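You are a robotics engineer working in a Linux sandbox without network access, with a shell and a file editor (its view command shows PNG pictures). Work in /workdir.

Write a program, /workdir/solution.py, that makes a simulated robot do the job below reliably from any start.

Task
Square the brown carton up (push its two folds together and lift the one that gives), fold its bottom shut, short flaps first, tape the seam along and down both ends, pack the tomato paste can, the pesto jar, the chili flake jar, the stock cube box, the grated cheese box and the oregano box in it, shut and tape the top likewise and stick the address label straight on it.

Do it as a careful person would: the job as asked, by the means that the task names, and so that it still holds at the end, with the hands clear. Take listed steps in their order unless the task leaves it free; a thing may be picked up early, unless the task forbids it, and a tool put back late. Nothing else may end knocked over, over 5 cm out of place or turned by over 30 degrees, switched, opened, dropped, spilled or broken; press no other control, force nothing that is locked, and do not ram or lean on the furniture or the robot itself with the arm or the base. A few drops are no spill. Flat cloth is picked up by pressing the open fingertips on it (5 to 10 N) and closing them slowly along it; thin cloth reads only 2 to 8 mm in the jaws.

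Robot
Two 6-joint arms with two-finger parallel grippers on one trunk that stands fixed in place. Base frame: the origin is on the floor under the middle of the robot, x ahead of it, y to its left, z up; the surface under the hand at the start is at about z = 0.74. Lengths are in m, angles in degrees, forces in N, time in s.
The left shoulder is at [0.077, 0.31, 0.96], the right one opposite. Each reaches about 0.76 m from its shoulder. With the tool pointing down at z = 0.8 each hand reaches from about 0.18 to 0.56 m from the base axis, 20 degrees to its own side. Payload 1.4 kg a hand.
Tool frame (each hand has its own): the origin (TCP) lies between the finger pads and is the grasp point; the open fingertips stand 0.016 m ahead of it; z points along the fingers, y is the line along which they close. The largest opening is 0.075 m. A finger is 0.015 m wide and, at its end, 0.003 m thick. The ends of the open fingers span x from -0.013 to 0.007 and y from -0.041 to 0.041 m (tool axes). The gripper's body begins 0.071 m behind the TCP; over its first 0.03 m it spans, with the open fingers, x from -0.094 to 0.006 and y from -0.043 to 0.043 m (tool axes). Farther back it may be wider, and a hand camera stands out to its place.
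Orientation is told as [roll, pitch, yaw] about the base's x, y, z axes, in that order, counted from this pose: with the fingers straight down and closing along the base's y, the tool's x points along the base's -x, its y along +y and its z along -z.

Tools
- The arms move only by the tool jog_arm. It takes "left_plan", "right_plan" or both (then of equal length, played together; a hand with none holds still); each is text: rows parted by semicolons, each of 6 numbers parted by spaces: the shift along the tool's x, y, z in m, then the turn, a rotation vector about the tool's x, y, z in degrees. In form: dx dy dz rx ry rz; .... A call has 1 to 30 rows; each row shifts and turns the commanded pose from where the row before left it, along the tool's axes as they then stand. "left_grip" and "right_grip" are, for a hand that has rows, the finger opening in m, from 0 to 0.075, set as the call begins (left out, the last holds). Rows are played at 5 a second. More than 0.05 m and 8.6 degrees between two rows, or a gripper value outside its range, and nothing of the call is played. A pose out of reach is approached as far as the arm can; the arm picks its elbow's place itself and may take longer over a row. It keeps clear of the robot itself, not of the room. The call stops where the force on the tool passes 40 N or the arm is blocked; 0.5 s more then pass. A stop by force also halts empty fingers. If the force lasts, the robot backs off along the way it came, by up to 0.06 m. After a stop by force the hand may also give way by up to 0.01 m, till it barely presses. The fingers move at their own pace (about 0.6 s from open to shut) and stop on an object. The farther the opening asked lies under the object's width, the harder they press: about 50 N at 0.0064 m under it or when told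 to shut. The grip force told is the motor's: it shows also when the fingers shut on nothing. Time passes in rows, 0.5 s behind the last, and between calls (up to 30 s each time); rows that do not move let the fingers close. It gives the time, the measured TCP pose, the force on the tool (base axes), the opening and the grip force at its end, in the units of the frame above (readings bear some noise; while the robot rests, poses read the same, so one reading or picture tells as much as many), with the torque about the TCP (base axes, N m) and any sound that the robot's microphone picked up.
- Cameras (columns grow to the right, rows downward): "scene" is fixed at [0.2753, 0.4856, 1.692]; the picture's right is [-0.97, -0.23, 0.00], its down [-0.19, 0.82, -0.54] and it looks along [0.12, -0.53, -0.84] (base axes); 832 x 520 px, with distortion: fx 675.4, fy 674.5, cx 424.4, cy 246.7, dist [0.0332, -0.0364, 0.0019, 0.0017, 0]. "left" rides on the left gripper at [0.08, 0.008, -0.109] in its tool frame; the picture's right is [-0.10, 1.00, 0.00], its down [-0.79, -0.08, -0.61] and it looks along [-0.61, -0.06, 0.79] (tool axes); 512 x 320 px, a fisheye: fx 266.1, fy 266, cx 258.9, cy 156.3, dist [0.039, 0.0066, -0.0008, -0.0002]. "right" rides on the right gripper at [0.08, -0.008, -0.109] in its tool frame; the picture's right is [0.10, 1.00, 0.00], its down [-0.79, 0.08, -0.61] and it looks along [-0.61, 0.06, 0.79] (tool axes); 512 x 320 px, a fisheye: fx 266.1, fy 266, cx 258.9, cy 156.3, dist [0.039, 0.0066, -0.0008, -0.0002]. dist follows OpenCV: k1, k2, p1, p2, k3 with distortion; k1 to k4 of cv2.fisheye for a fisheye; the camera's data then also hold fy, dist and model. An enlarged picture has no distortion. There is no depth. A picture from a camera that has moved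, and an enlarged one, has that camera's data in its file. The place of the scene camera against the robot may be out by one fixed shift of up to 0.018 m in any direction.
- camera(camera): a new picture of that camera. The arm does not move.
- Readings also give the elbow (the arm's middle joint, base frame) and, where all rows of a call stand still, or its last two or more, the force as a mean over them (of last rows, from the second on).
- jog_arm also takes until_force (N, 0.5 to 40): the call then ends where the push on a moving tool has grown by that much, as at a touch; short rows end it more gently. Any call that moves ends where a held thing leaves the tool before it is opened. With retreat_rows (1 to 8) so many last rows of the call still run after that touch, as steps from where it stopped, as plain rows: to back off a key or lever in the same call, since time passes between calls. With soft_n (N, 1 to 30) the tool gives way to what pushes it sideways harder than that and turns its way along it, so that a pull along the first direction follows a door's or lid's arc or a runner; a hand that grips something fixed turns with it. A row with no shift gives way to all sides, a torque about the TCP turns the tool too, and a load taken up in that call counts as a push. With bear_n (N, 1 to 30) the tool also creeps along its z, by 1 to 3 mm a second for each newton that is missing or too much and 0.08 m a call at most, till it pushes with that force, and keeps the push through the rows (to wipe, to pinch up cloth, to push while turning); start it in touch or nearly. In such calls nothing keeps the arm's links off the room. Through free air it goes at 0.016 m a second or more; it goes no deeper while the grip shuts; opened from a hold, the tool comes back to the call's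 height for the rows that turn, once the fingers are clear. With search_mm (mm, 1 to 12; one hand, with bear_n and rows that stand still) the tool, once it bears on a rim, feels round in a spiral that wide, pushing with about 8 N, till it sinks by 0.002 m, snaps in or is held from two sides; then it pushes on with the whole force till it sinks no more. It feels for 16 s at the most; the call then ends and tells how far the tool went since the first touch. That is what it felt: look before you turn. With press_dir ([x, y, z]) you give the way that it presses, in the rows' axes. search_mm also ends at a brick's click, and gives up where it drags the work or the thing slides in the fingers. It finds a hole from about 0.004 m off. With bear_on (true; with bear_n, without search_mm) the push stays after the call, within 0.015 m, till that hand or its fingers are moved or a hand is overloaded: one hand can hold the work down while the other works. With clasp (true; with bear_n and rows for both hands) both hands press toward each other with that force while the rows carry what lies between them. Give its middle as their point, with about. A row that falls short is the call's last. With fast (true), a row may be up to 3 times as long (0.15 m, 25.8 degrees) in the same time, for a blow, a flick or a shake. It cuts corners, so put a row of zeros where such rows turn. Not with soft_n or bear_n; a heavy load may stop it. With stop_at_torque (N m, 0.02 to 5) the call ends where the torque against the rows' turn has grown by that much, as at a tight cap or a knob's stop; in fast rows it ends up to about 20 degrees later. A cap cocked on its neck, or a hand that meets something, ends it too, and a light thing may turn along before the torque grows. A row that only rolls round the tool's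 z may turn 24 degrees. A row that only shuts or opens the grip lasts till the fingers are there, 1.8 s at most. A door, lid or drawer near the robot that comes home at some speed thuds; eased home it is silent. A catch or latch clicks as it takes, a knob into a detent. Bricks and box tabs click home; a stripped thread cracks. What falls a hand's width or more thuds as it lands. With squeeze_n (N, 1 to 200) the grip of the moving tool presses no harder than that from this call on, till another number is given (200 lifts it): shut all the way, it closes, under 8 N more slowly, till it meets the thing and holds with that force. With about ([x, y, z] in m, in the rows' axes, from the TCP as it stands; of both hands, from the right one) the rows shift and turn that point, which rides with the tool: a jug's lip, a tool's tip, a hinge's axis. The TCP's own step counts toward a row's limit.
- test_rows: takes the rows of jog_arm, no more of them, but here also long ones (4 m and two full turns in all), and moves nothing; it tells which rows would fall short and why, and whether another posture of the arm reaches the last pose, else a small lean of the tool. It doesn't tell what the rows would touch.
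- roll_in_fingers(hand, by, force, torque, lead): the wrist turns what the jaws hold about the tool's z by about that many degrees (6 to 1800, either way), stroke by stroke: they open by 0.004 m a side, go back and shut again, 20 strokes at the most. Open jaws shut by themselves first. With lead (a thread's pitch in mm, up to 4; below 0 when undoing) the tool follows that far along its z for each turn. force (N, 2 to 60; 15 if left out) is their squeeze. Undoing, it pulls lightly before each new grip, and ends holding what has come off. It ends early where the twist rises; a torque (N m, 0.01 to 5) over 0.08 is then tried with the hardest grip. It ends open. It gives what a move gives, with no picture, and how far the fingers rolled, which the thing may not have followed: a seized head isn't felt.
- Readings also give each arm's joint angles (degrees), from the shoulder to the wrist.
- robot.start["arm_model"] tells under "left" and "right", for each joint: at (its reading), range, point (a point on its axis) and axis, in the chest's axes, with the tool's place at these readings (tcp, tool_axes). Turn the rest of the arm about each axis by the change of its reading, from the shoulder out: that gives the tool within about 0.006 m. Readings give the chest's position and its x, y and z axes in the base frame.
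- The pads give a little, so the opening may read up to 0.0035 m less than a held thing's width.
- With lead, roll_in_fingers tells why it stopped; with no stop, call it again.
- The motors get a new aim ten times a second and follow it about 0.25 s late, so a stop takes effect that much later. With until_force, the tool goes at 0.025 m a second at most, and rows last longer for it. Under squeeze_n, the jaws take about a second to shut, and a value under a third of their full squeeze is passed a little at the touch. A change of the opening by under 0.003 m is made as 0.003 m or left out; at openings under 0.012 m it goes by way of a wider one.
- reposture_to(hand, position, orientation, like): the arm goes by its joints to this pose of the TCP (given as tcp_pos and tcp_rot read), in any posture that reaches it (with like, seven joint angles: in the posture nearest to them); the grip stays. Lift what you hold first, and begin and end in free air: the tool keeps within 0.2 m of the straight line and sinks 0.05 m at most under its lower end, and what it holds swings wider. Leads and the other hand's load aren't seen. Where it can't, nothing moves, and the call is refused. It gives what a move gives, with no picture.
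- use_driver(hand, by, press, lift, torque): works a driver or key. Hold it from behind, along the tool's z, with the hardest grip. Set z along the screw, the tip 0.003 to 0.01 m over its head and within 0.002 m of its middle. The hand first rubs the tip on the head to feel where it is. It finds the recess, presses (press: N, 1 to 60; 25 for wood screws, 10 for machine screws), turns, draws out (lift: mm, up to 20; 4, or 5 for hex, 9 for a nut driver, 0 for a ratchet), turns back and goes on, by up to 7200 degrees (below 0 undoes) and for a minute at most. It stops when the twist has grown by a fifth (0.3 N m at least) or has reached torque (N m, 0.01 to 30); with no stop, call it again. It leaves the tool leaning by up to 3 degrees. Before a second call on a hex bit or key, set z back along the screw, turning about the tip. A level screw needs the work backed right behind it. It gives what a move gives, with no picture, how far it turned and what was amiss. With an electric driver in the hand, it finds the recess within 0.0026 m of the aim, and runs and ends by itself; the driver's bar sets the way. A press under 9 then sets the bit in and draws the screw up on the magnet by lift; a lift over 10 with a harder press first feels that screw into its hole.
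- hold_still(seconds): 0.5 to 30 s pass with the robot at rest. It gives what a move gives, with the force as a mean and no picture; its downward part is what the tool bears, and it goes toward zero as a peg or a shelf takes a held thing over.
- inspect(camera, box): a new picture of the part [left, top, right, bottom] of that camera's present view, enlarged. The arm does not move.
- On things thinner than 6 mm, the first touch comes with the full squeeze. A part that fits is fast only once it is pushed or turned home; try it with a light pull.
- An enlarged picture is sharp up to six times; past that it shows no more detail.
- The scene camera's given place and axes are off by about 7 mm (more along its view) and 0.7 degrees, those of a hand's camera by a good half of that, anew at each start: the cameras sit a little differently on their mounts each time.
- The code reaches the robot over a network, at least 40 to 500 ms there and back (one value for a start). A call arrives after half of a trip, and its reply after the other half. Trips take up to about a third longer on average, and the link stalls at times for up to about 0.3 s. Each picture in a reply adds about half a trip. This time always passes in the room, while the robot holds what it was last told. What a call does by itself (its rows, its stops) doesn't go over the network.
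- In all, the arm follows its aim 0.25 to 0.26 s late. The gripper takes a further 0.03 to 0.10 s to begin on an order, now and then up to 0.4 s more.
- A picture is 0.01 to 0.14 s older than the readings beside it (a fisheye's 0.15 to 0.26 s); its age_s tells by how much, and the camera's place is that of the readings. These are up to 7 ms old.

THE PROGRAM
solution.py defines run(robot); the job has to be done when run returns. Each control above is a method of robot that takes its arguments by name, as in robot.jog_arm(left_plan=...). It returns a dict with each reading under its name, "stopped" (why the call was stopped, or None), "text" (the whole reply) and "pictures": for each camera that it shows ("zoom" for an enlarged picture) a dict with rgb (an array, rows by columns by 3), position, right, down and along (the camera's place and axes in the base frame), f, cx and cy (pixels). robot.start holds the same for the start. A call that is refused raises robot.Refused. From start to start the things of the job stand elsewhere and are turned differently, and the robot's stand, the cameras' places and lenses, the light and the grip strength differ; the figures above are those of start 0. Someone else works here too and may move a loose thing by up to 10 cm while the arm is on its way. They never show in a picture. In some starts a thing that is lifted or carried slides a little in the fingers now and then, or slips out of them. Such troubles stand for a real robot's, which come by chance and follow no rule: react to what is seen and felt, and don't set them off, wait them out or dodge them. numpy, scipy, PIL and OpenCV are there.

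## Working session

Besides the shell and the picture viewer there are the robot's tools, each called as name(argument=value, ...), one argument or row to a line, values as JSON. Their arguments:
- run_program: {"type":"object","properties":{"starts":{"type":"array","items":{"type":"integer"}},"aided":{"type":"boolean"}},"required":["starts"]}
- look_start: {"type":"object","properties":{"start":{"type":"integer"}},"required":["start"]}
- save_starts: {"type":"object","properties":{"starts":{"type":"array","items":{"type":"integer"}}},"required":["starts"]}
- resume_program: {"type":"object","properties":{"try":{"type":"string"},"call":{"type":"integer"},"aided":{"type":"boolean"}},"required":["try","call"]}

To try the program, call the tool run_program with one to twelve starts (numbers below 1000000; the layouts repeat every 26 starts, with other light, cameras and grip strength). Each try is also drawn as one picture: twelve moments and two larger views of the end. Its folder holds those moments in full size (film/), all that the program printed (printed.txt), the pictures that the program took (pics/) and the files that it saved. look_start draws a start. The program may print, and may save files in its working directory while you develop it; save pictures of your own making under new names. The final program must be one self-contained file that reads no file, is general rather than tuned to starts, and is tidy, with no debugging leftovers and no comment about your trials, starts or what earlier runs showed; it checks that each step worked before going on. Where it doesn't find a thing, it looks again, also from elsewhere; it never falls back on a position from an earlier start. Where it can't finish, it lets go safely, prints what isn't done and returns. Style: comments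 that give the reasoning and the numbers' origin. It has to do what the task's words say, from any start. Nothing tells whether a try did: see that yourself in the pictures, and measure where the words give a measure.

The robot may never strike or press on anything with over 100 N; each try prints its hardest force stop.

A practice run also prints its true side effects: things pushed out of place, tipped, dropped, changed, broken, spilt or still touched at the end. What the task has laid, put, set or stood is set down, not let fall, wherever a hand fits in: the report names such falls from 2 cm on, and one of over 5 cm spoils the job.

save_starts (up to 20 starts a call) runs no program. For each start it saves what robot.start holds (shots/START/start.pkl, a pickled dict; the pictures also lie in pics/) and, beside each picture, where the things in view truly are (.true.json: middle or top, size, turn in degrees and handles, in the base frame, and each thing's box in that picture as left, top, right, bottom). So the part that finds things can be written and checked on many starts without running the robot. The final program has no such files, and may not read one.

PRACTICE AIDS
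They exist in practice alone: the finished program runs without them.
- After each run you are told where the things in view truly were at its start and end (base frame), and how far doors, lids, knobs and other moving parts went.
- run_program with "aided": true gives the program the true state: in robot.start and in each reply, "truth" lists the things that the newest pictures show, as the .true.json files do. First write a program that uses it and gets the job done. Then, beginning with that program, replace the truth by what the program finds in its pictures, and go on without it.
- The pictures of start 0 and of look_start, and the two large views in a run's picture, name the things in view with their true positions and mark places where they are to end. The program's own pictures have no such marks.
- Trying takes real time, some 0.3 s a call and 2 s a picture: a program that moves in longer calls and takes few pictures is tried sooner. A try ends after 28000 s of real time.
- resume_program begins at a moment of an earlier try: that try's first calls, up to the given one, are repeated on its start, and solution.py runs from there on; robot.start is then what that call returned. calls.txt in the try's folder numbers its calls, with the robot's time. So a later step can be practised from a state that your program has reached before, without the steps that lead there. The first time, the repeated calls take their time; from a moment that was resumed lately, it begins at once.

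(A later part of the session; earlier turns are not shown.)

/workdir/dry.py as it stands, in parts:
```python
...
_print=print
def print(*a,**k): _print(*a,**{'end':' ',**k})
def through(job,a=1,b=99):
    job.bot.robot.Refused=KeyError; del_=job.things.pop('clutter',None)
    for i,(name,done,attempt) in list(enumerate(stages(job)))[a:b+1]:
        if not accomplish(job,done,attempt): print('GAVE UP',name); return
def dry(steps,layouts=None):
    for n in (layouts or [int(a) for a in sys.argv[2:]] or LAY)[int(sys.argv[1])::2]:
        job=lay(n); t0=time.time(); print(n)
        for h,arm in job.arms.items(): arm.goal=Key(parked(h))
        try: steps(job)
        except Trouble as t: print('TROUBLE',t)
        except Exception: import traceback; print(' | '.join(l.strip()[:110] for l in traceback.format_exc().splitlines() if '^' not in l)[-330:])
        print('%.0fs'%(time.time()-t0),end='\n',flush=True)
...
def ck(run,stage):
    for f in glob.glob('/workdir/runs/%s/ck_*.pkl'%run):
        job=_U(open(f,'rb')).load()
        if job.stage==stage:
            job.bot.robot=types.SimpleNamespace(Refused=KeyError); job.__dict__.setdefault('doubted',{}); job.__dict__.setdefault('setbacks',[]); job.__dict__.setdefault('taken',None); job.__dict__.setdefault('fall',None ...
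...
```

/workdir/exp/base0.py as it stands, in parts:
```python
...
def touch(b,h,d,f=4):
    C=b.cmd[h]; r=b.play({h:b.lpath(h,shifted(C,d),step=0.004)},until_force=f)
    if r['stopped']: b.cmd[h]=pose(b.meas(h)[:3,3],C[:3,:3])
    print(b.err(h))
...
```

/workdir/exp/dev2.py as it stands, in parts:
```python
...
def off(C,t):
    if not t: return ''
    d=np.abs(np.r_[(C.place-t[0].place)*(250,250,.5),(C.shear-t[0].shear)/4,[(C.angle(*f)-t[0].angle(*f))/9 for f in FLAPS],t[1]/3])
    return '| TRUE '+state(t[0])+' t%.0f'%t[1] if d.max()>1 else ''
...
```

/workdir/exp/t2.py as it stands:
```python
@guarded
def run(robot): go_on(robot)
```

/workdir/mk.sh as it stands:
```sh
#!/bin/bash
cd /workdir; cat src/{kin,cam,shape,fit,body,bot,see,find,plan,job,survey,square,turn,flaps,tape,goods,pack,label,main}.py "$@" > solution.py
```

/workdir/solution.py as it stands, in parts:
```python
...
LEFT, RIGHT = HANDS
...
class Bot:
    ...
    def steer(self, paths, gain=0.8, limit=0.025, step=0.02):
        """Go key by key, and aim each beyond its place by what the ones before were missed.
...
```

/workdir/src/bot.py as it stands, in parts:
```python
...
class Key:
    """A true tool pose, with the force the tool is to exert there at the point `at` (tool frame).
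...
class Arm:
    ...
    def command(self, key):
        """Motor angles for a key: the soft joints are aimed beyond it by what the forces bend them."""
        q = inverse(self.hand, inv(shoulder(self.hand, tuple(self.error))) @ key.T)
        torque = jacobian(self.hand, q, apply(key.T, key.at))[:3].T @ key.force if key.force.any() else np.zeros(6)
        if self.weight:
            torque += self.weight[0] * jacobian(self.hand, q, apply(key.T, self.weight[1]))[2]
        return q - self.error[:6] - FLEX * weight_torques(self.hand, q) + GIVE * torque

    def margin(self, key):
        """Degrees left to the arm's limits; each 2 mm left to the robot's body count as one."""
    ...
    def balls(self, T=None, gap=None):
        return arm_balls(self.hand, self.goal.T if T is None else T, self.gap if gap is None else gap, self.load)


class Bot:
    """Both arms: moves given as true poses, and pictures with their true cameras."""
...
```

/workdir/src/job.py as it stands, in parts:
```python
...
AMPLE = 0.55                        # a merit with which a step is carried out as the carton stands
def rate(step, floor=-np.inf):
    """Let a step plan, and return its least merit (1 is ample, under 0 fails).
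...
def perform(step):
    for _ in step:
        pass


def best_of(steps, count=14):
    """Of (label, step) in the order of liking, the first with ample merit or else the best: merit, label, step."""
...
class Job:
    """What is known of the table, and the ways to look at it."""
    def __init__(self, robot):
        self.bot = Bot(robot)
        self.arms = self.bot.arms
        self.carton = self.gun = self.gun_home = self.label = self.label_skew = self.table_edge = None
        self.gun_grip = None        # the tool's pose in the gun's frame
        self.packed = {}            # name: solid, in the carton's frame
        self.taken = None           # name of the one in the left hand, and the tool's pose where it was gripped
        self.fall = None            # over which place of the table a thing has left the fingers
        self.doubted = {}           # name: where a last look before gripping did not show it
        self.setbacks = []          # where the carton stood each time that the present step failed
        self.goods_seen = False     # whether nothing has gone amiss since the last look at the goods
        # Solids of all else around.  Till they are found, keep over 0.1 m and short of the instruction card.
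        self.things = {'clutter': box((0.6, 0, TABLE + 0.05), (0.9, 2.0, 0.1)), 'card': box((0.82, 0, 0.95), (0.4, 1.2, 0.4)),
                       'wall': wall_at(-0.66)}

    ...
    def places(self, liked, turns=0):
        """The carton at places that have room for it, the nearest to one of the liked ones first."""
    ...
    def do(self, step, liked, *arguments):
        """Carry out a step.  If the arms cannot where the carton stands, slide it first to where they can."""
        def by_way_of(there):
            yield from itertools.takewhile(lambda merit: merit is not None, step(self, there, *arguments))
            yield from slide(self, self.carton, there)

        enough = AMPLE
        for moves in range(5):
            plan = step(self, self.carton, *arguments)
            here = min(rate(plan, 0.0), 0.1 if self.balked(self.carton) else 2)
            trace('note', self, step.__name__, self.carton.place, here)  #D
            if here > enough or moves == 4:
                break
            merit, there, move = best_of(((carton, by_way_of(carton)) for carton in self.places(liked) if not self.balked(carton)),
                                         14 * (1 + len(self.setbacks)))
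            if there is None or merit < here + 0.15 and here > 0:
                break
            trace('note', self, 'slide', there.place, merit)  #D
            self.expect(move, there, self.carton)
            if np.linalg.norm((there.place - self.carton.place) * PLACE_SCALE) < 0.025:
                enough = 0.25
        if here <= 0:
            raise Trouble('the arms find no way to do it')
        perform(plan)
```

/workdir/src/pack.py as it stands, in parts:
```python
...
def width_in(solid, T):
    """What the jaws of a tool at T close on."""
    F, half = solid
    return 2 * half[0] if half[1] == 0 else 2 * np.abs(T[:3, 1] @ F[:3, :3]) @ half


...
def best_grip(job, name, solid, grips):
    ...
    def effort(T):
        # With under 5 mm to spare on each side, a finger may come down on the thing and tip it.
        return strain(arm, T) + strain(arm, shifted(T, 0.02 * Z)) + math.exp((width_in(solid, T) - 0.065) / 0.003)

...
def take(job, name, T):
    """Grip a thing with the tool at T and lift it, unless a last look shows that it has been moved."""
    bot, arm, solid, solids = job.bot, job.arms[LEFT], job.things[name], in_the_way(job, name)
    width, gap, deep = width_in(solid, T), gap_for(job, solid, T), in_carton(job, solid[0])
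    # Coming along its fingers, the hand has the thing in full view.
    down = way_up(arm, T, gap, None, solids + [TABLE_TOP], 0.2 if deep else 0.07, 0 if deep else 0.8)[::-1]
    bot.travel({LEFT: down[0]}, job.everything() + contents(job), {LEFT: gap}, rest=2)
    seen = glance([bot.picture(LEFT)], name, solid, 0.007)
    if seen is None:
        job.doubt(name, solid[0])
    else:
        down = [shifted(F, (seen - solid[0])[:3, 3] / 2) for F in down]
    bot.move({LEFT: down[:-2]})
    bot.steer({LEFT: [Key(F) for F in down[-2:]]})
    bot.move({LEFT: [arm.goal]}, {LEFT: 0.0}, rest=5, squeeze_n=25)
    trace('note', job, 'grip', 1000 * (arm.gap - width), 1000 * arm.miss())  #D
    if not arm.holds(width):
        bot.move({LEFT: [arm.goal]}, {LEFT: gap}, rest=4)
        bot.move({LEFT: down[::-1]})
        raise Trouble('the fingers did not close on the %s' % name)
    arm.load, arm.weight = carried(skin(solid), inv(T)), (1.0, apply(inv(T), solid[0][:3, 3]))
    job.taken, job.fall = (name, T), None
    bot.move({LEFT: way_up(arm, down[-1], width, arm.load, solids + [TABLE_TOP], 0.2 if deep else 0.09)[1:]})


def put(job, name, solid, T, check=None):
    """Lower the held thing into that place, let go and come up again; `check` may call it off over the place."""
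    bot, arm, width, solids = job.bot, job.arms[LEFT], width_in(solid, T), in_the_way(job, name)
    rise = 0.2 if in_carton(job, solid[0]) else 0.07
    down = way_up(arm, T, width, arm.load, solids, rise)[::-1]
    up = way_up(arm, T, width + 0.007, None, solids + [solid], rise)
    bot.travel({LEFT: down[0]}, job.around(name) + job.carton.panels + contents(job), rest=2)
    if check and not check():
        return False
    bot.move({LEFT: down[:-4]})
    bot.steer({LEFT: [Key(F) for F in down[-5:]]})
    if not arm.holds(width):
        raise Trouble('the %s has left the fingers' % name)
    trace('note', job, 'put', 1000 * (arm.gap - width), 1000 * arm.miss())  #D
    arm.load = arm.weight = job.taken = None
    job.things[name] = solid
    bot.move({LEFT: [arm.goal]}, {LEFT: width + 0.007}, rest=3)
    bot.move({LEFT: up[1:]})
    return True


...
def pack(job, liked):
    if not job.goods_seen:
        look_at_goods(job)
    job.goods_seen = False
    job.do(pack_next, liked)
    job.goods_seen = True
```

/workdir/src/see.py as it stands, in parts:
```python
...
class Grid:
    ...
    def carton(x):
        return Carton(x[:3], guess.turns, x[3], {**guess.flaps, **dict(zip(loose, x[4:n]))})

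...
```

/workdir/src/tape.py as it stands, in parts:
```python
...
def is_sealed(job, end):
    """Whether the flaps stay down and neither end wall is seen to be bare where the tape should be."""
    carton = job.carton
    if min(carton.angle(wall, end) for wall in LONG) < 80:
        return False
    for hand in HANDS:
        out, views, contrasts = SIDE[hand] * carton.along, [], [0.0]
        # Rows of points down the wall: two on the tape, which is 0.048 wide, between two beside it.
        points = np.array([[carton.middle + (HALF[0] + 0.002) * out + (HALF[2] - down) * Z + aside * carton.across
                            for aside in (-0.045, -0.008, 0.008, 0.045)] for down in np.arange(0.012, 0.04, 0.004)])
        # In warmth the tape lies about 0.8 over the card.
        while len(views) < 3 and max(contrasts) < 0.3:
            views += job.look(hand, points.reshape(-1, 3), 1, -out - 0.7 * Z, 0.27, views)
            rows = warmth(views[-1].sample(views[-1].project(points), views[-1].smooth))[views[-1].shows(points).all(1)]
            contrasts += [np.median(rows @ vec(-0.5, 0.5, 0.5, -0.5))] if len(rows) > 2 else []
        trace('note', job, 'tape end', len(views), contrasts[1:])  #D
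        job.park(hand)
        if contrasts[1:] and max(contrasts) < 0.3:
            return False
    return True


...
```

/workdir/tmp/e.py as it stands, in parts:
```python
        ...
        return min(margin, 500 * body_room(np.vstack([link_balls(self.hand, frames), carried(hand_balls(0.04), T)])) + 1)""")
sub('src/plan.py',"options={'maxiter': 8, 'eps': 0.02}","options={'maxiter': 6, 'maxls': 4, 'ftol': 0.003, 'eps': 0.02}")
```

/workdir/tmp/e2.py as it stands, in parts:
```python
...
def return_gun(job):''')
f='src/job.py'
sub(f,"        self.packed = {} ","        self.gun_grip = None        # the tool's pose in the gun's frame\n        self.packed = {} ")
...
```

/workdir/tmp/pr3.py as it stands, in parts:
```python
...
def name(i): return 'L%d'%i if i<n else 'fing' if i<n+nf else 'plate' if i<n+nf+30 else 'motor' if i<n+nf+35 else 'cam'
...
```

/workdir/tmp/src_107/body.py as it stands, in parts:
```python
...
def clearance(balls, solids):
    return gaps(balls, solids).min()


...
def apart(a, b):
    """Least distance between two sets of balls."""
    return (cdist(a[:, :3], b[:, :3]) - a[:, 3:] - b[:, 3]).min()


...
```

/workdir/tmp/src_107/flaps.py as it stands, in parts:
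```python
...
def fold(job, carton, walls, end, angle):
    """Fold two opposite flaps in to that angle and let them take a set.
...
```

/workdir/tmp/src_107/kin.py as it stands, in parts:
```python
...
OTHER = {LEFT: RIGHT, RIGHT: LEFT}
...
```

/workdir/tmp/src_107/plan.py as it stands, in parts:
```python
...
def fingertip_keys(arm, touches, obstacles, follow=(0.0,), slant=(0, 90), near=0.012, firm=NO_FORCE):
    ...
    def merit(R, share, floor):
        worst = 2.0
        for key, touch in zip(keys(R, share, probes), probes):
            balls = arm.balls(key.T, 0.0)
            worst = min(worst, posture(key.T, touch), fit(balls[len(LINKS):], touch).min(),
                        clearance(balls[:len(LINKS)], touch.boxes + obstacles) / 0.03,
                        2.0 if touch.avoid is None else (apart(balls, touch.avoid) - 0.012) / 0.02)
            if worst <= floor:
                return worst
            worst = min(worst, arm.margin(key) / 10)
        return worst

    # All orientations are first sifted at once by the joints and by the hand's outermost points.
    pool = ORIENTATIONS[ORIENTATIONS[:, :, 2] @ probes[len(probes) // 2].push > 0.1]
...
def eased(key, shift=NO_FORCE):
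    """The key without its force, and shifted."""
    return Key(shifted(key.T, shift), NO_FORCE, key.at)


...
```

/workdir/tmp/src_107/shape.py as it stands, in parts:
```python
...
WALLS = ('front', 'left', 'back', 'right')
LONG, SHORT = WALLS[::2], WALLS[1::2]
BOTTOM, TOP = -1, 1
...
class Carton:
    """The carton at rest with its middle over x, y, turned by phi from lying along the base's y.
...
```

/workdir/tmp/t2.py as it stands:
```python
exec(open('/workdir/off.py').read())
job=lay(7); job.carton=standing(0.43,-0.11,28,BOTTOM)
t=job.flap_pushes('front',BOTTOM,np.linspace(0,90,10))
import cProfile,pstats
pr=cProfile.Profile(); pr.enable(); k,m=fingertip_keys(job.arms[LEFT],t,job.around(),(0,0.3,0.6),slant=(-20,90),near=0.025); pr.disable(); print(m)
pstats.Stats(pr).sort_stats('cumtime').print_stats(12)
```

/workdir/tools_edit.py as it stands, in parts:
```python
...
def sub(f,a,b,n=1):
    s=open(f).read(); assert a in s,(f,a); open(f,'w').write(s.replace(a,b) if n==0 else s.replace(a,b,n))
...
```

run_program(
  starts=[81,82],
  aided=true,
)

```text
start 81: the program ran to its end; ended at 1454 s after 781 calls; force stops 0; side effects: none; picture: runs/108_start81/film.png
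truly, at the start (base frame, m): brown carton middle [0.511, 0.081, 0.742], turned -99.0 degrees; tomato paste can middle [0.445, 0.433, 0.78], turned -94.0 degrees; brown carton inside top [0.467, 0.088, 0.828], turned -99.0 degrees; pesto jar middle [0.543, 0.434, 0.782], turned -89.0 degrees; chili flake jar middle [0.641, 0.436, 0.784], turned -84.0 degrees; stock cube box middle [0.447, 0.333, 0.764], turned -90.0 degrees; grated cheese box middle [0.545, 0.334, 0.778], turned -85.0 degrees; oregano box middle [0.643, 0.336, 0.774], turned -91.0 degrees; address label middle [0.62, -0.287, 0.815], turned -73.0 degrees; brown carton back bottom flap middle [0.391, -0.072, 0.752], turned to 0.0 degrees (shut 90.0, open 0.0); brown carton front bottom flap middle [0.418, 0.095, 0.742], turned to 0.0 degrees (shut 90.0, open 0.0); brown carton left bottom flap middle [0.427, 0.13, 0.749], turned to 0.0 degrees (shut 90.0, open 0.0); brown carton back wall middle [0.484, -0.087, 0.752], turned to 178.0 degrees (shut 90.0, open 0.0); goods board middle [0.544, 0.384, 0.744], turned -89.0 degrees; brown carton left wall middle [0.516, 0.115, 0.749], turned to 2.0 degrees (shut 90.0, open 0.0); brown carton back top flap middle [0.576, -0.102, 0.752], turned to 0.0 degrees (shut 90.0, open 0.0)
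truly, at the end (base frame, m): brown carton middle [0.629, 0.015, 0.792], turned -66.0 degrees; address label middle [0.515, -0.037, 0.845], turned 23.0 degrees; red tape gun middle [0.453, -0.385, 0.778], turned 80.0 degrees; packing board middle [0.452, -0.383, 0.744], turned -100.0 degrees; goods board middle [0.544, 0.384, 0.744], turned -89.0 degrees
truly, parts that move: brown carton back bottom flap turns from 90 (shut) to 0 (open) degrees: 0 at the start, 0 to 90.3 on the way, 90 at the end; brown carton front bottom flap turns from 90 (shut) to 0 (open) degrees: 0 at the start, 0 to 90.3 on the way, 90 at the end; brown carton left bottom flap turns from 90 (shut) to 0 (open) degrees: 0 at the start, -1.4 to 148.9 on the way, 89.7 at the end; brown carton back wall turns from 90 (shut) to 0 (open) degrees: 178 at the start, 45 to 178 on the way, 92.2 at the end; brown carton left wall turns from 90 (shut) to 0 (open) degrees: 2 at the start, 2 to 135 on the way, 87.8 at the end; brown carton back top flap turns from 90 (shut) to 0 (open) degrees: 0 at the start, 0 to 90.3 on the way, 90.1 at the end; brown carton left top flap turns from 90 (shut) to 0 (open) degrees: 0 at the start, 0 to 106.6 on the way, 89.8 at the end; brown carton front top flap turns from 90 (shut) to 0 (open) degrees: 0 at the start, -0.2 to 90.3 on the way, 90.1 at the end

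start 82: the program ran to its end; ended at 1854 s after 884 calls; force stops 0; side effects: none; picture: runs/108_start82/film.png
truly, at the start (base frame, m): tomato paste can middle [0.588, 0.262, 0.78], turned 90.0 degrees; brown carton inside top [0.445, 0.06, 0.828], turned -90.0 degrees; pesto jar middle [0.49, 0.254, 0.782], turned 95.0 degrees; chili flake jar middle [0.392, 0.246, 0.784], turned 100.0 degrees; stock cube box middle [0.58, 0.362, 0.764], turned 94.0 degrees; grated cheese box middle [0.482, 0.354, 0.778], turned 99.0 degrees; oregano box middle [0.384, 0.346, 0.774], turned 93.0 degrees; address label middle [0.604, -0.345, 0.815], turned -90.0 degrees; brown carton back bottom flap middle [0.396, -0.11, 0.752], turned to 0.0 degrees (shut 90.0, open 0.0); brown carton right bottom flap middle [0.4, -0.145, 0.745], turned to -0.0 degrees (shut 90.0, open 0.0); brown carton front bottom flap middle [0.396, 0.06, 0.742], turned to 0.0 degrees (shut 90.0, open 0.0); goods board middle [0.486, 0.304, 0.744], turned 95.0 degrees; brown carton left bottom flap middle [0.4, 0.095, 0.749], turned to 0.0 degrees (shut 90.0, open 0.0); brown carton back wall middle [0.49, -0.11, 0.752], turned to 178.0 degrees (shut 90.0, open 0.0); brown carton right wall middle [0.49, -0.145, 0.745], turned to 2.0 degrees (shut 90.0, open 0.0); brown carton left wall middle [0.49, 0.095, 0.749], turned to 2.0 degrees (shut 90.0, open 0.0)
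truly, at the end (base frame, m): brown carton middle [0.574, -0.088, 0.792], turned -84.0 degrees; address label middle [0.443, -0.101, 0.845], turned 6.0 degrees; red tape gun middle [0.427, -0.435, 0.778], turned 89.0 degrees; packing board middle [0.42, -0.435, 0.744], turned -90.0 degrees; brown carton right top flap middle [0.494, -0.178, 0.839], turned to 89.8 degrees (shut 90.0, open 0.0); goods board middle [0.486, 0.304, 0.744], turned 95.0 degrees; brown carton right wall middle [0.499, -0.221, 0.792], turned to 87.7 degrees (shut 90.0, open 0.0); brown carton back top flap middle [0.444, -0.107, 0.843], turned to 90.1 degrees (shut 90.0, open 0.0); brown carton back wall middle [0.401, -0.111, 0.792], turned to 92.3 degrees (shut 90.0, open 0.0); label feeder middle [0.63, -0.345, 0.777], turned -90.0 degrees
truly, parts that move: brown carton back bottom flap turns from 90 (shut) to 0 (open) degrees: 0 at the start, -1.4 to 90.3 on the way, 90 at the end; brown carton right bottom flap turns from 90 (shut) to 0 (open) degrees: -0 at the start, -1.1 to 149.3 on the way, 89.7 at the end; brown carton front bottom flap turns from 90 (shut) to 0 (open) degrees: 0 at the start, -1.6 to 90.3 on the way, 90 at the end; brown carton left bottom flap turns from 90 (shut) to 0 (open) degrees: 0 at the start, 0 to 147.6 on the way, 89.7 at the end; brown carton back wall turns from 90 (shut) to 0 (open) degrees: 178 at the start, 45 to 178 on the way, 92.3 at the end; brown carton right wall turns from 90 (shut) to 0 (open) degrees: 2 at the start, 2 to 135 on the way, 87.7 at the end; brown carton left wall turns from 90 (shut) to 0 (open) degrees: 2 at the start, 2 to 135 on the way, 87.7 at the end; brown carton back top flap turns from 90 (shut) to 0 (open) degrees: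 0 at the start, 0 to 90.3 on the way, 90.1 at the end
```

```bash
cd /workdir && sed -i 's/d=np.abs(np.r_\[(C.place-t\[0\].place)\*(250,250,.5)/d=np.abs(np.r_[(C.place-t[0].place)*(170,170,.5)/' exp/dev2.py && ./mk.sh exp/dev2.py exp/t2.py && ./an.py 108 6 && grep -h "tape end" runs/108*/out.txt | sed 's/<[^>]*>//g' | tr '\n' ';'; sed -n '/== 15/,/== 17/p' runs/108_start81/out.txt | sed 's/<[^>]*>//g' | cut -c1-150
```

```text
#81 L3 END t1450 skew 0
   s10 @364 fingers did not close on grated cheese box 
   s13 @448 oregano box is no longer where it was 
#82 L4 END t1849 skew 0
   s1 @104 arms find no way to do it x2
   s3 269 LOOK88 136,77 k1 437,-59,-1 sh92 -3,89,-2,88/-0,2,1,-2 | TRUE k1 434,-66,-1 sh92 -2,90,-1,90/-0,2,1,-0 t0 
   s5 281 LOOK93 116,26 k1 480,-123,30 sh88 1,87,-2,91/0,0,-0,-2 | TRUE k1 475,-124,29 sh88 -1,89,-1,90/0,0,-0,-2 t0 
   s5 @281 no free way for left hand to  
   s5 294 LOOK90 110,15 k1 480,-123,30 sh88 4,86,-2,90/-0,0,0,-2 | TRUE k1 475,-124,29 sh88 -1,89,-1,90/-0,0,0,-2 t0 
   s5 @294 no free way for left hand to  
   ... 6 more; last: s17 832 LOOK87 80,-30 k3 489,-95,7 sh88 T/T | TRUE k3 487,-100,6 sh88 T/T t0
279 tape end 1 (0.872);282 tape end 1 (0.599);725 tape end 3 ();732 tape end 3 ();424 tape end 1 (0.952);427 tape end 1 (0.58);834 tape end 1 (0.899);837 tape end 1 (0.638);== 15 fold the short top flaps: call 563 t 1071 cpu 80
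563 close_top (0.374,0.0602,0.434) -0.791
563 slide (0.43,-0.048,24) 0.887
568 felt {-0.00242 -0.00253}
575 LOOK92 134,-82 k3 427,-38,19 sh88 90,90,90,90/-1,61,1,66 
575 close_top (0.427,-0.038,18.7) 0.724
614 LOOK93 199,-29 k3 428,-39,19 sh87 90,90,90,90/52,88,53,89 
== 16 fold the long top flaps: call 614 t 1157 cpu 85
[tape 68]618 tape (0.428,-0.0386,18.7) -3.06
618 slide (0.55,-0.03,30) 0.572
623 felt {-0.000369 -0.00365}
630 LOOK78 102,102 k3 525,-28,15 sh86 90,90,90,90/53,90,43,90 
630 tape (0.525,-0.0275,15.1) -2.32
630 slide (0.55,-0.03,24) 0.608
635 felt {-0.00204 -0.00244}
642 LOOK88 141,141 k3 554,-23,24 sh87 90,90,90,90/53,88,43,91 
642 tape (0.554,-0.0234,24.3) 0.686
[glance 74 74 d1,1]719 LOOK86 94,28 k3 554,-23,24 sh87 90,90,90,90/90,90,90,90 
725 tape end 3 ()
732 tape end 3 ()
== 17 tape the top: call 733 t 1365 cpu 95
```

View /workdir/runs/108_start81/film.png

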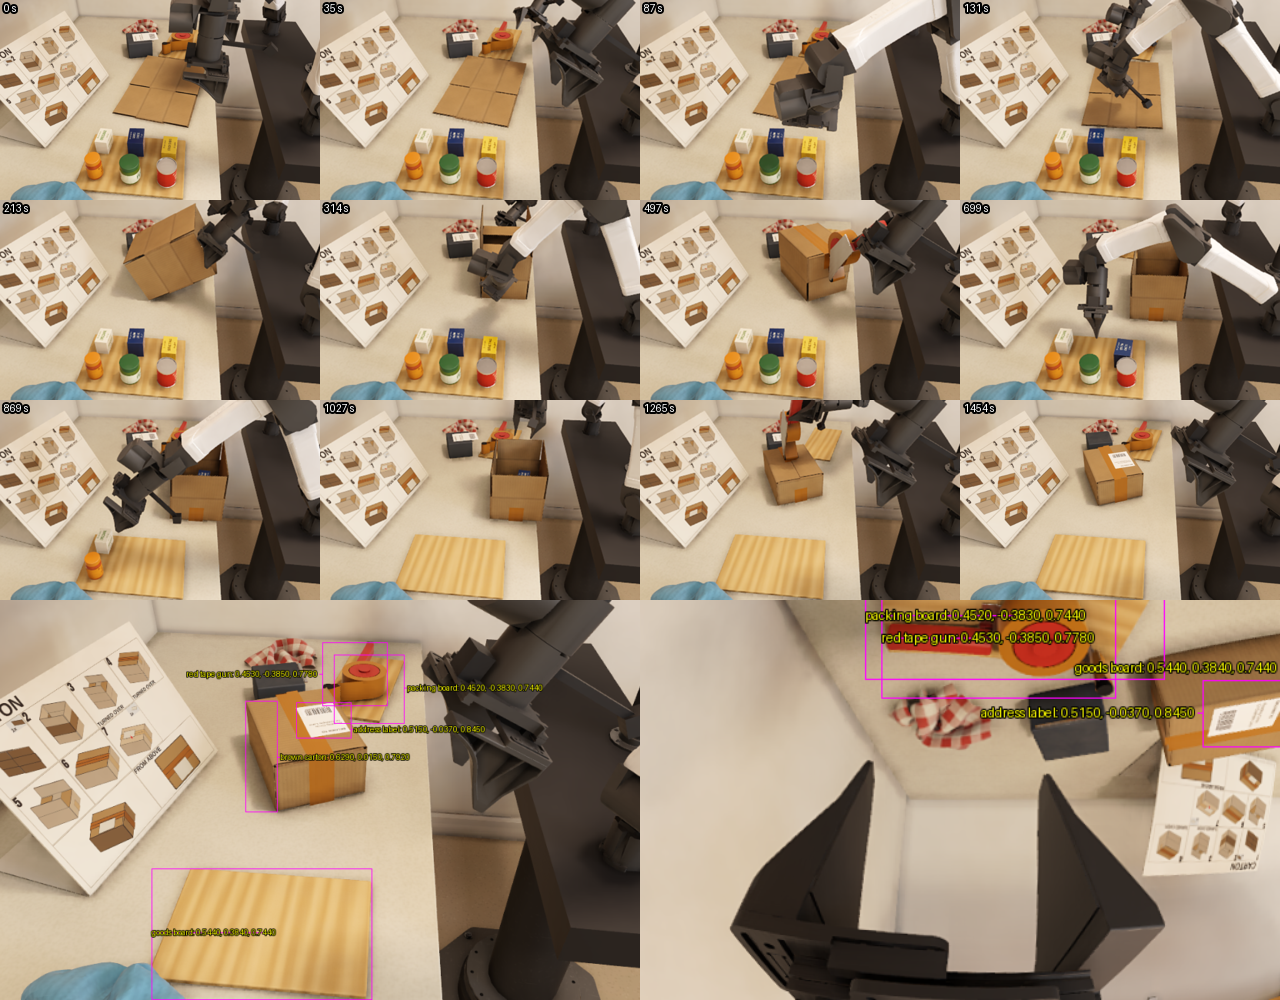

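```bash
cd /workdir && sed -i 's/(HALF\[0\] + 0.002) \* out/(HALF[0] + 0.005) * out/' src/tape.py && sed -n '/== 0/,/== 5/p' runs/108_start82/out.txt | sed 's/<[^>]*>//g; s/| TRUE.*//' | grep -v "pinch\|floor\|close look" | cut -c1-110
```

```text
[edge 67][instruction 76][tape 65][label 50 e-3,2][gun 42 e-2,-1][chili 48 e-1,2][grated 65 e-1,2][pesto 61 e-
52 opening (0.491,-0.0219,0.465) -1.44
52 slide (0.495,-0.03,6) 0.539
65 LOOK97 102,104 k0 493,-27,3 sh2 0,0,-2,0/1,0,-0,0 
65 opening (0.493,-0.0264,3.3) -0.34
65 slide (0.495,-0.03,6) 0.538
78 LOOK99 100,97 k0 493,-26,3 sh2 2,0,1,0/2,1,-0,0 
78 opening (0.493,-0.0259,3.24) -0.352
78 slide (0.495,-0.03,6) 0.539
91 LOOK92 106,106 k0 493,-27,3 sh2 2,1,1,4/4,2,0,0 
91 opening (0.493,-0.0273,3.61) -0.232
91 slide (0.495,-0.03,6) 0.54
104 LOOK100 104,105 k0 493,-26,4 sh2 2,0,1,2/1,0,-0,1 
104 opening (0.493,-0.0264,3.9) -0.22
Backing off: the arms find no way to do it
116 LOOK100 112 k0 494,-26,4 sh2 1,0,1,2/1,0,-0,2 
116 opening (0.494,-0.0263,3.83) -0.249
116 slide (0.495,-0.03,6) 0.539
129 LOOK99 116,116 k0 493,-27,4 sh2 2,0,2,1/0,0,-0,3 
129 opening (0.493,-0.027,3.74) -0.219
129 slide (0.495,-0.03,6) 0.539
142 LOOK98 116,116 k0 495,-25,4 sh2 0,1,1,3/1,0,-0,2 
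142 opening (0.495,-0.0253,4.04) -0.279
142 slide (0.495,-0.03,6) 0.539
155 LOOK97 108,111 k0 493,-27,4 sh2 1,1,0,5/0,0,0,3 
155 opening (0.493,-0.0275,3.81) -0.21
155 slide (0.495,-0.03,6) 0.539
168 LOOK96 115,110 k0 494,-28,4 sh3 2,0,-1,6/2,1,1,2 
168 opening (0.494,-0.0283,4.24) -0.0775
Backing off: the arms find no way to do it
180 LOOK95 106 k0 494,-26,4 sh2 3,-0,-1,7/1,0,-0,2 
180 opening (0.494,-0.0265,4.36) -0.102
180 slide (0.555,-0.03,0) 0.431
193 LOOK99 124,126 k0 553,-28,-1 sh2 3,0,-1,6/1,-0,-0,3 
193 opening (0.554,-0.028,-0.967) 0.629
201 felt {-0.00345 -0.00171} 0.403
202 gave 0.0106
213 LOOK86 103,-72 k0 556,-33,-1 sh90 0,2,-0,0/0,0,1,0 
== 1 open the carton: call 213 t 423 cpu 87
213 tip_over (0.556,-0.0332,-0.59) 0.7
213 tumble (0.556,-0.0332,-0.59) (0.435,-0.06,0) 0.7
247 LOOK88 86,-39,-42 k1 436,-65,-2 sh94 1,2,1,4/-0,-1,1,1 
== 2 stand it bottom up: call 247 t 505 cpu 93
247 fold (0.436,-0.0651,-1.66) 0.431
269 LOOK88 136,77 k1 437,-59,-1 sh92 -3,89,-2,88/-0,2,1,-2 
== 4 fold the short bottom flaps: call 269 t 563 cpu 108
269 fold (0.437,-0.0586,-0.608) -0.224
269 slide (0.475,-0.108,36) 0.637
274 felt {-0.00411 -0.00325}
281 LOOK93 116,26 k1 480,-123,30 sh88 1,87,-2,91/0,0,-0,-2 
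281 fold (0.48,-0.123,30) 0.5
Backing off: no free way for the left hand to [ 0.58 -0.05  0.99]
294 LOOK90 110,15 k1 480,-123,30 sh88 4,86,-2,90/-0,0,0,-2 
294 fold (0.48,-0.123,30.1) 0.567
Backing off: no free way for the left hand to [ 0.58 -0.05  0.99]
307 LOOK82 86,4 k1 478,-120,30 sh89 1,85,-1,89/0,2,1,-2 
307 fold (0.478,-0.12,29.7) 0.1
307 slide (0.475,-0.09,36) 0.708
312 felt {-0.00231 -0.00207}
319 LOOK85 130,130 k1 480,-89,37 sh88 -1,87,-2,91/0,-0,2,1 
319 fold (0.48,-0.0891,37) 0.692
340 LOOK78 112,-23 k1 483,-89,37 sh88 53,88,53,91/1,-0,1,1 
== 5 fold the long bottom flaps: call 340 t 710 cpu 120
```

```bash
cd /workdir && cat > tmp/w4.py <<'E'
exec(open("/workdir/dry.py").read())
job=ck('108_start82',5); job.carton=Carton((0.48,-0.123,30),1,88.0,job.carton.flaps)
_r=Bot.route
def route(s,h,goal,obs,room,grip=None):
    w=_r(s,h,goal,obs,room,grip); a=s.arms[h]
    _print(h,w and len(w),room,'margin %.1f'%a.margin(goal),a.command(Key(goal)).round(),'clear %.3f apart %.3f'%(clearance(a.balls(goal,0),obs),apart(a.balls(goal,0),s.arms[OTHER[h]].balls()))); return w
Bot.route=route; Job.look_at_carton=lambda s,*a:None
p=fold(job,job.carton,LONG,BOTTOM,90); _print(rate(p)); perform(p)
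E
python3 tmp/w4.py 2>&1 | tail -12
```

```text
0.345446336699676
left None 0.025 margin -0.9 [21. 68. 17. 42. 35.  8.] clear 0.017 apart 0.241
right 3 0.025 margin 38.8 [ 32. -27. 134.  24.  96. -79.] clear 0.017 apart 0.229
right 3 0.025 margin 38.8 [ 32. -27. 134.  24.  96. -79.] clear 0.017 apart 0.229
left None 0.025 margin -0.9 [21. 68. 17. 42. 35.  8.] clear 0.017 apart 0.216
left None 0.012 margin -0.9 [21. 68. 17. 42. 35.  8.] clear 0.017 apart 0.216
Backing off: no free way for the left hand to [ 0.58 -0.06  1.  ] left 2 0.025 margin 22.2 [-29. -14. 101.  66.  78. -17.] clear 0.142 apart 0.423
right 2 0.025 margin 26.3 [-33. -20. 104.  62.  80. -20.] clear 0.142 apart 0.362
```

```bash
cd /workdir && cat > tmp/e3.py <<'E'
import sys; sys.path.insert(0,'/workdir')
from tools_edit import *
sub('src/plan.py',"""            worst = min(worst, arm.margin(key) / 10)
""","""            worst = min(worst, arm.margin(key) / 10)
            if touch in (touches[0], touches[-1]):
                worst = min(worst, arm.margin(eased(key, -0.02 * touch.push)) / 5)      # on the way there and back
""")
sub('src/job.py',"""        enough = AMPLE
        for moves in range(5):""","""        enough, there = AMPLE, None
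        for moves in range(5):""")
sub('src/job.py',"""                break
            merit, there, move = best_of(""","""                break
            if there:
                self.setbacks.append(there.place)
            merit, there, move = best_of(""")
sub('src/job.py',"""14 * (1 + len(self.setbacks)))""","""14 * min(1 + len(self.setbacks), 5))""")
sub('src/job.py',"""        self.setbacks = []          # where the carton stood each time that the present step failed""","""        self.setbacks = []          # where the carton stood, or was slid to, each time that the present step got no further""")
E
python3 tmp/e3.py && python3 tmp/w4.py 2>&1 | tail -4 && cat > tmp/q4.py <<'E'
exec(open('/workdir/dry.py').read())
def trace(what,job,*a):
    if what=='note' and a[0]=='slide': print('S%.1f'%a[2])
    elif what=='note' and len(a)==3 and isinstance(a[2],float) and np.shape(a[1])==(3,) and a[2]>0 and a[0]!='pack_next': print('%s%.1f'%(a[0][:2],a[2]))
dry(lambda job:through(job,1,99))
E
./par2.sh tmp/q4.py 2>&1 | cut -c1-220
```

```text
0.38046267011039814
left 4 0.025 margin 7.0 [ 18.  74.  42. -27.  18. 102.] clear 0.017 apart 0.241
right 3 0.025 margin 38.8 [ 32. -27. 134.  24.  96. -79.] clear 0.017 apart 0.229
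Still running in the background as job /tmp/bash_jobs.1000/76d07185eac0 (pid 19097).
```

```bash
tail -n +5 /tmp/bash_jobs.1000/76d07185eac0/stdout | cut -c1-190
```

```text
1 op0.6 ti0.6 fo0.5 S0.8 fo0.7 ta1.0 ti1.8 ti0.7 fo1.0 S0.9 cl0.9 S1.0 ta1.0 st0.9 53s
2 op0.7 ti0.7 fo0.5 S0.8 fo0.7 ta1.0 ti1.7 ti0.7 Backing off: the hand finds no room to take the stock cube box Backing off: the hand finds no room to take the stock cube box S1.2 Backing of
3 S0.7 op0.7 ti0.7 fo0.5 S0.8 fo0.8 ta0.6 ti1.4 ti0.7 fo1.3 S0.9 cl0.9 S0.4 ta0.4 st0.9 63s
4 S0.7 op0.7 ti0.7 fo0.5 S0.8 fo0.8 ta1.0 ti1.2 ti0.4 S0.7 ti0.7 fo1.5 S0.9 cl0.9 S0.8 ta1.0 st0.9 60s
5 op0.1 S0.7 op0.7 ti0.7 fo0.4 S0.8 fo0.8 ta1.0 ti1.7 ti0.7 fo1.0 S0.7 cl0.7 S1.0 ta1.0 st0.9 57s
6 S0.6 op0.6 ti0.7 fo0.5 S0.8 fo0.8 ta1.0 ti1.7 ti0.5 fo1.0 S0.8 cl0.7 S0.7 ta0.7 st0.9 67s
7 op0.4 S0.7 op0.7 ti0.7 fo0.5 S0.8 fo0.8 ta1.0 ti1.8 ti0.7 fo1.0 S0.7 cl0.7 S1.0 ta1.0 st0.9 55s
8 op0.7 ti0.7 fo0.5 S0.8 fo0.8 ta1.0 ti1.7 ti0.7 fo1.0 S0.7 cl0.8 S1.0 ta1.0 st0.9 59s
9 S0.7 op0.7 ti0.7 fo0.4 S0.8 fo0.8 ta1.0 ti1.6 ti0.5 fo1.3 S0.9 cl0.9 S0.7 ta0.7 st0.9 55s
10 op0.6 ti0.6 fo0.4 S0.8 fo0.8 ta1.0 ti1.6 ti0.4 S0.5 ti0.7 fo1.0 S0.8 cl0.8 S0.1 ta0.1 S0.6 ta0.6 st0.9 61s
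11 op0.0 S0.7 op0.7 ti0.7 fo0.4 S0.8 fo0.8 ta1.0 ti1.7 ti0.7 fo1.0 S0.9 cl0.9 S1.0 ta1.0 st0.9 50s
12 op0.7 ti0.7 fo0.5 S0.8 fo0.8 ta1.0 ti1.6 ti0.5 fo1.0 S0.8 cl0.8 S0.7 ta0.7 st0.9 57s
13 S0.4 op0.4 ti0.7 fo0.5 S0.8 fo0.8 ta1.0 ti1.7 ti0.7 fo1.0 S0.8 cl0.8 S1.0 ta1.0 st0.9 54s
14 op0.0 S0.7 op0.7 ti0.7 fo0.5 S0.8 fo0.8 ta1.0 ti1.8 ti0.7 fo1.0 S0.8 cl0.8 S1.0 ta1.0 st0.9 62s
15 op0.7 ti0.7 fo0.4 S0.8 fo0.8 ta1.0 ti1.4 ti0.4 S0.6 ti0.7 fo1.4 S0.9 cl0.9 S0.6 ta0.6 st0.9 62s
16 op0.1 S0.6 op0.6 ti0.7 fo0.4 S0.8 fo0.8 ta1.0 ti1.6 ti0.7 fo1.0 S0.8 cl0.9 S0.7 ta0.7 st0.9 55s
17 op0.7 ti0.7 fo0.5 S0.8 fo0.8 ta0.9 ti0.3 S1.5 ti2.0 ti0.7 fo1.0 S0.8 cl0.8 S0.9 ta0.9 st0.9 61s
18 op0.6 ti0.6 fo0.5 S0.8 fo0.8 ta1.0 ti1.5 ti0.4 S0.6 ti0.7 fo1.0 S0.8 cl0.8 S0.7 ta0.7 st0.9 80s
19 S0.7 op0.7 ti0.7 fo0.5 S0.8 fo0.8 ta1.0 ti0.3 S1.5 ti2.0 ti0.7 fo1.2 S0.8 cl0.8 S0.7 ta0.9 st0.9 63s
20 op0.0 S0.8 op0.8 ti0.8 fo0.5 S0.8 fo0.8 ta1.0 ti1.8 ti0.7 fo1.0 S0.8 cl0.8 S1.0 ta1.0 st0.9 58s
21 op0.0 S0.7 op0.7 ti0.7 fo0.5 S0.8 fo0.8 ta1.0 ti1.7 ti0.5 fo1.0 S0.8 cl0.9 S0.8 ta0.8 st0.9 82s
22 op0.7 ti0.7 fo0.4 S0.8 fo0.8 ta0.9 ti0.3 S1.5 ti2.0 ti0.7 fo1.4 S0.9 cl0.8 S0.7 ta0.7 st0.9 61s
24 op0.0 S0.4 op0.4 ti0.7 fo0.5 S0.8 fo0.8 ta1.0 ti1.7 S0.7 ti0.7 fo1.0 S0.9 cl0.9 S1.0 ta1.0 st0.9 66s
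```

```bash
cd /workdir && sed -i 's/math.exp((width_in(solid, T) - 0.065) \/ 0.003)/math.exp((width_in(solid, T) - 0.068) \/ 0.003)/' src/pack.py && cat > tmp/q5.py <<'E'
exec(open('/workdir/dry.py').read())
def trace(what,job,*a):
    if what=='note' and a[0]=='restage': print('RS',a[1][:4],'%.1f %.1f;'%a[2:])
_take=take
def take(job,name,T):
    w=width_in(job.things[name],T)
    if w>0.058: print('WIDE',name[:4],'%.0f'%(1000*w))
    _take(job,name,T)
def go(job):
    job.things.pop('clutter',None); job.carton=Carton((job.table_edge+0.07,0.05,0),3,90.0,{(w,BOTTOM):90.0 for w in WALLS})
    job.carton=next(job.places([(job.table_edge+0.06,0.05,0)])); through(job,9,14)
dry(go)
E
./par2.sh tmp/q5.py 2>&1 | cut -c1-200
```

```text
0 RS oreg 0.0 0.2; 17s
1 RS oreg 0.0 0.2; RS chil 0.0 0.0; 17s
2 RS stoc 1.4 0.5; WIDE stoc 66 RS grat 0.1 0.2; WIDE grat 60 RS toma 0.2 0.4; 26s
3 RS stoc 0.0 0.0; RS oreg 0.0 0.0; RS chil 0.0 0.3; 20s
4 RS stoc 0.6 0.5; WIDE stoc 66 22s
5 RS oreg 0.0 0.1; 17s
6 13s
7 15s
8 RS stoc 0.7 0.5; WIDE stoc 66 RS toma 0.0 0.2; 25s
9 12s
10 14s
11 RS oreg 0.0 0.2; RS chil 0.0 0.0; 18s
12 15s
13 17s
14 RS stoc 0.4 0.1; 17s
15 RS oreg 0.0 0.1; RS chil 0.0 0.1; 16s
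16 RS oreg 0.0 0.1; 16s
17 RS oreg 0.0 0.3; RS chil 0.0 0.1; 19s
18 15s
19 RS oreg 0.0 0.1; RS chil 0.0 0.1; 19s
20 RS oreg 0.0 0.1; 15s
21 14s
22 RS oreg 0.0 0.1; RS chil 0.0 0.1; 18s
24 13s
```

```bash
cd /workdir && python3 - <<'E'
from tools_edit import *
sub('src/pack.py',"""    bot.move({LEFT: down[:-2]})
    bot.steer({LEFT: [Key(F) for F in down[-2:]]})
""","""    bot.move({LEFT: down[:-4]})
    bot.steer({LEFT: [Key(F) for F in down[-4:]]})
""")
E
./mk.sh exp/dev2.py exp/t2.py && python3 -c "import ast;ast.parse(open('solution.py').read())"
```

```text
(no output)
```

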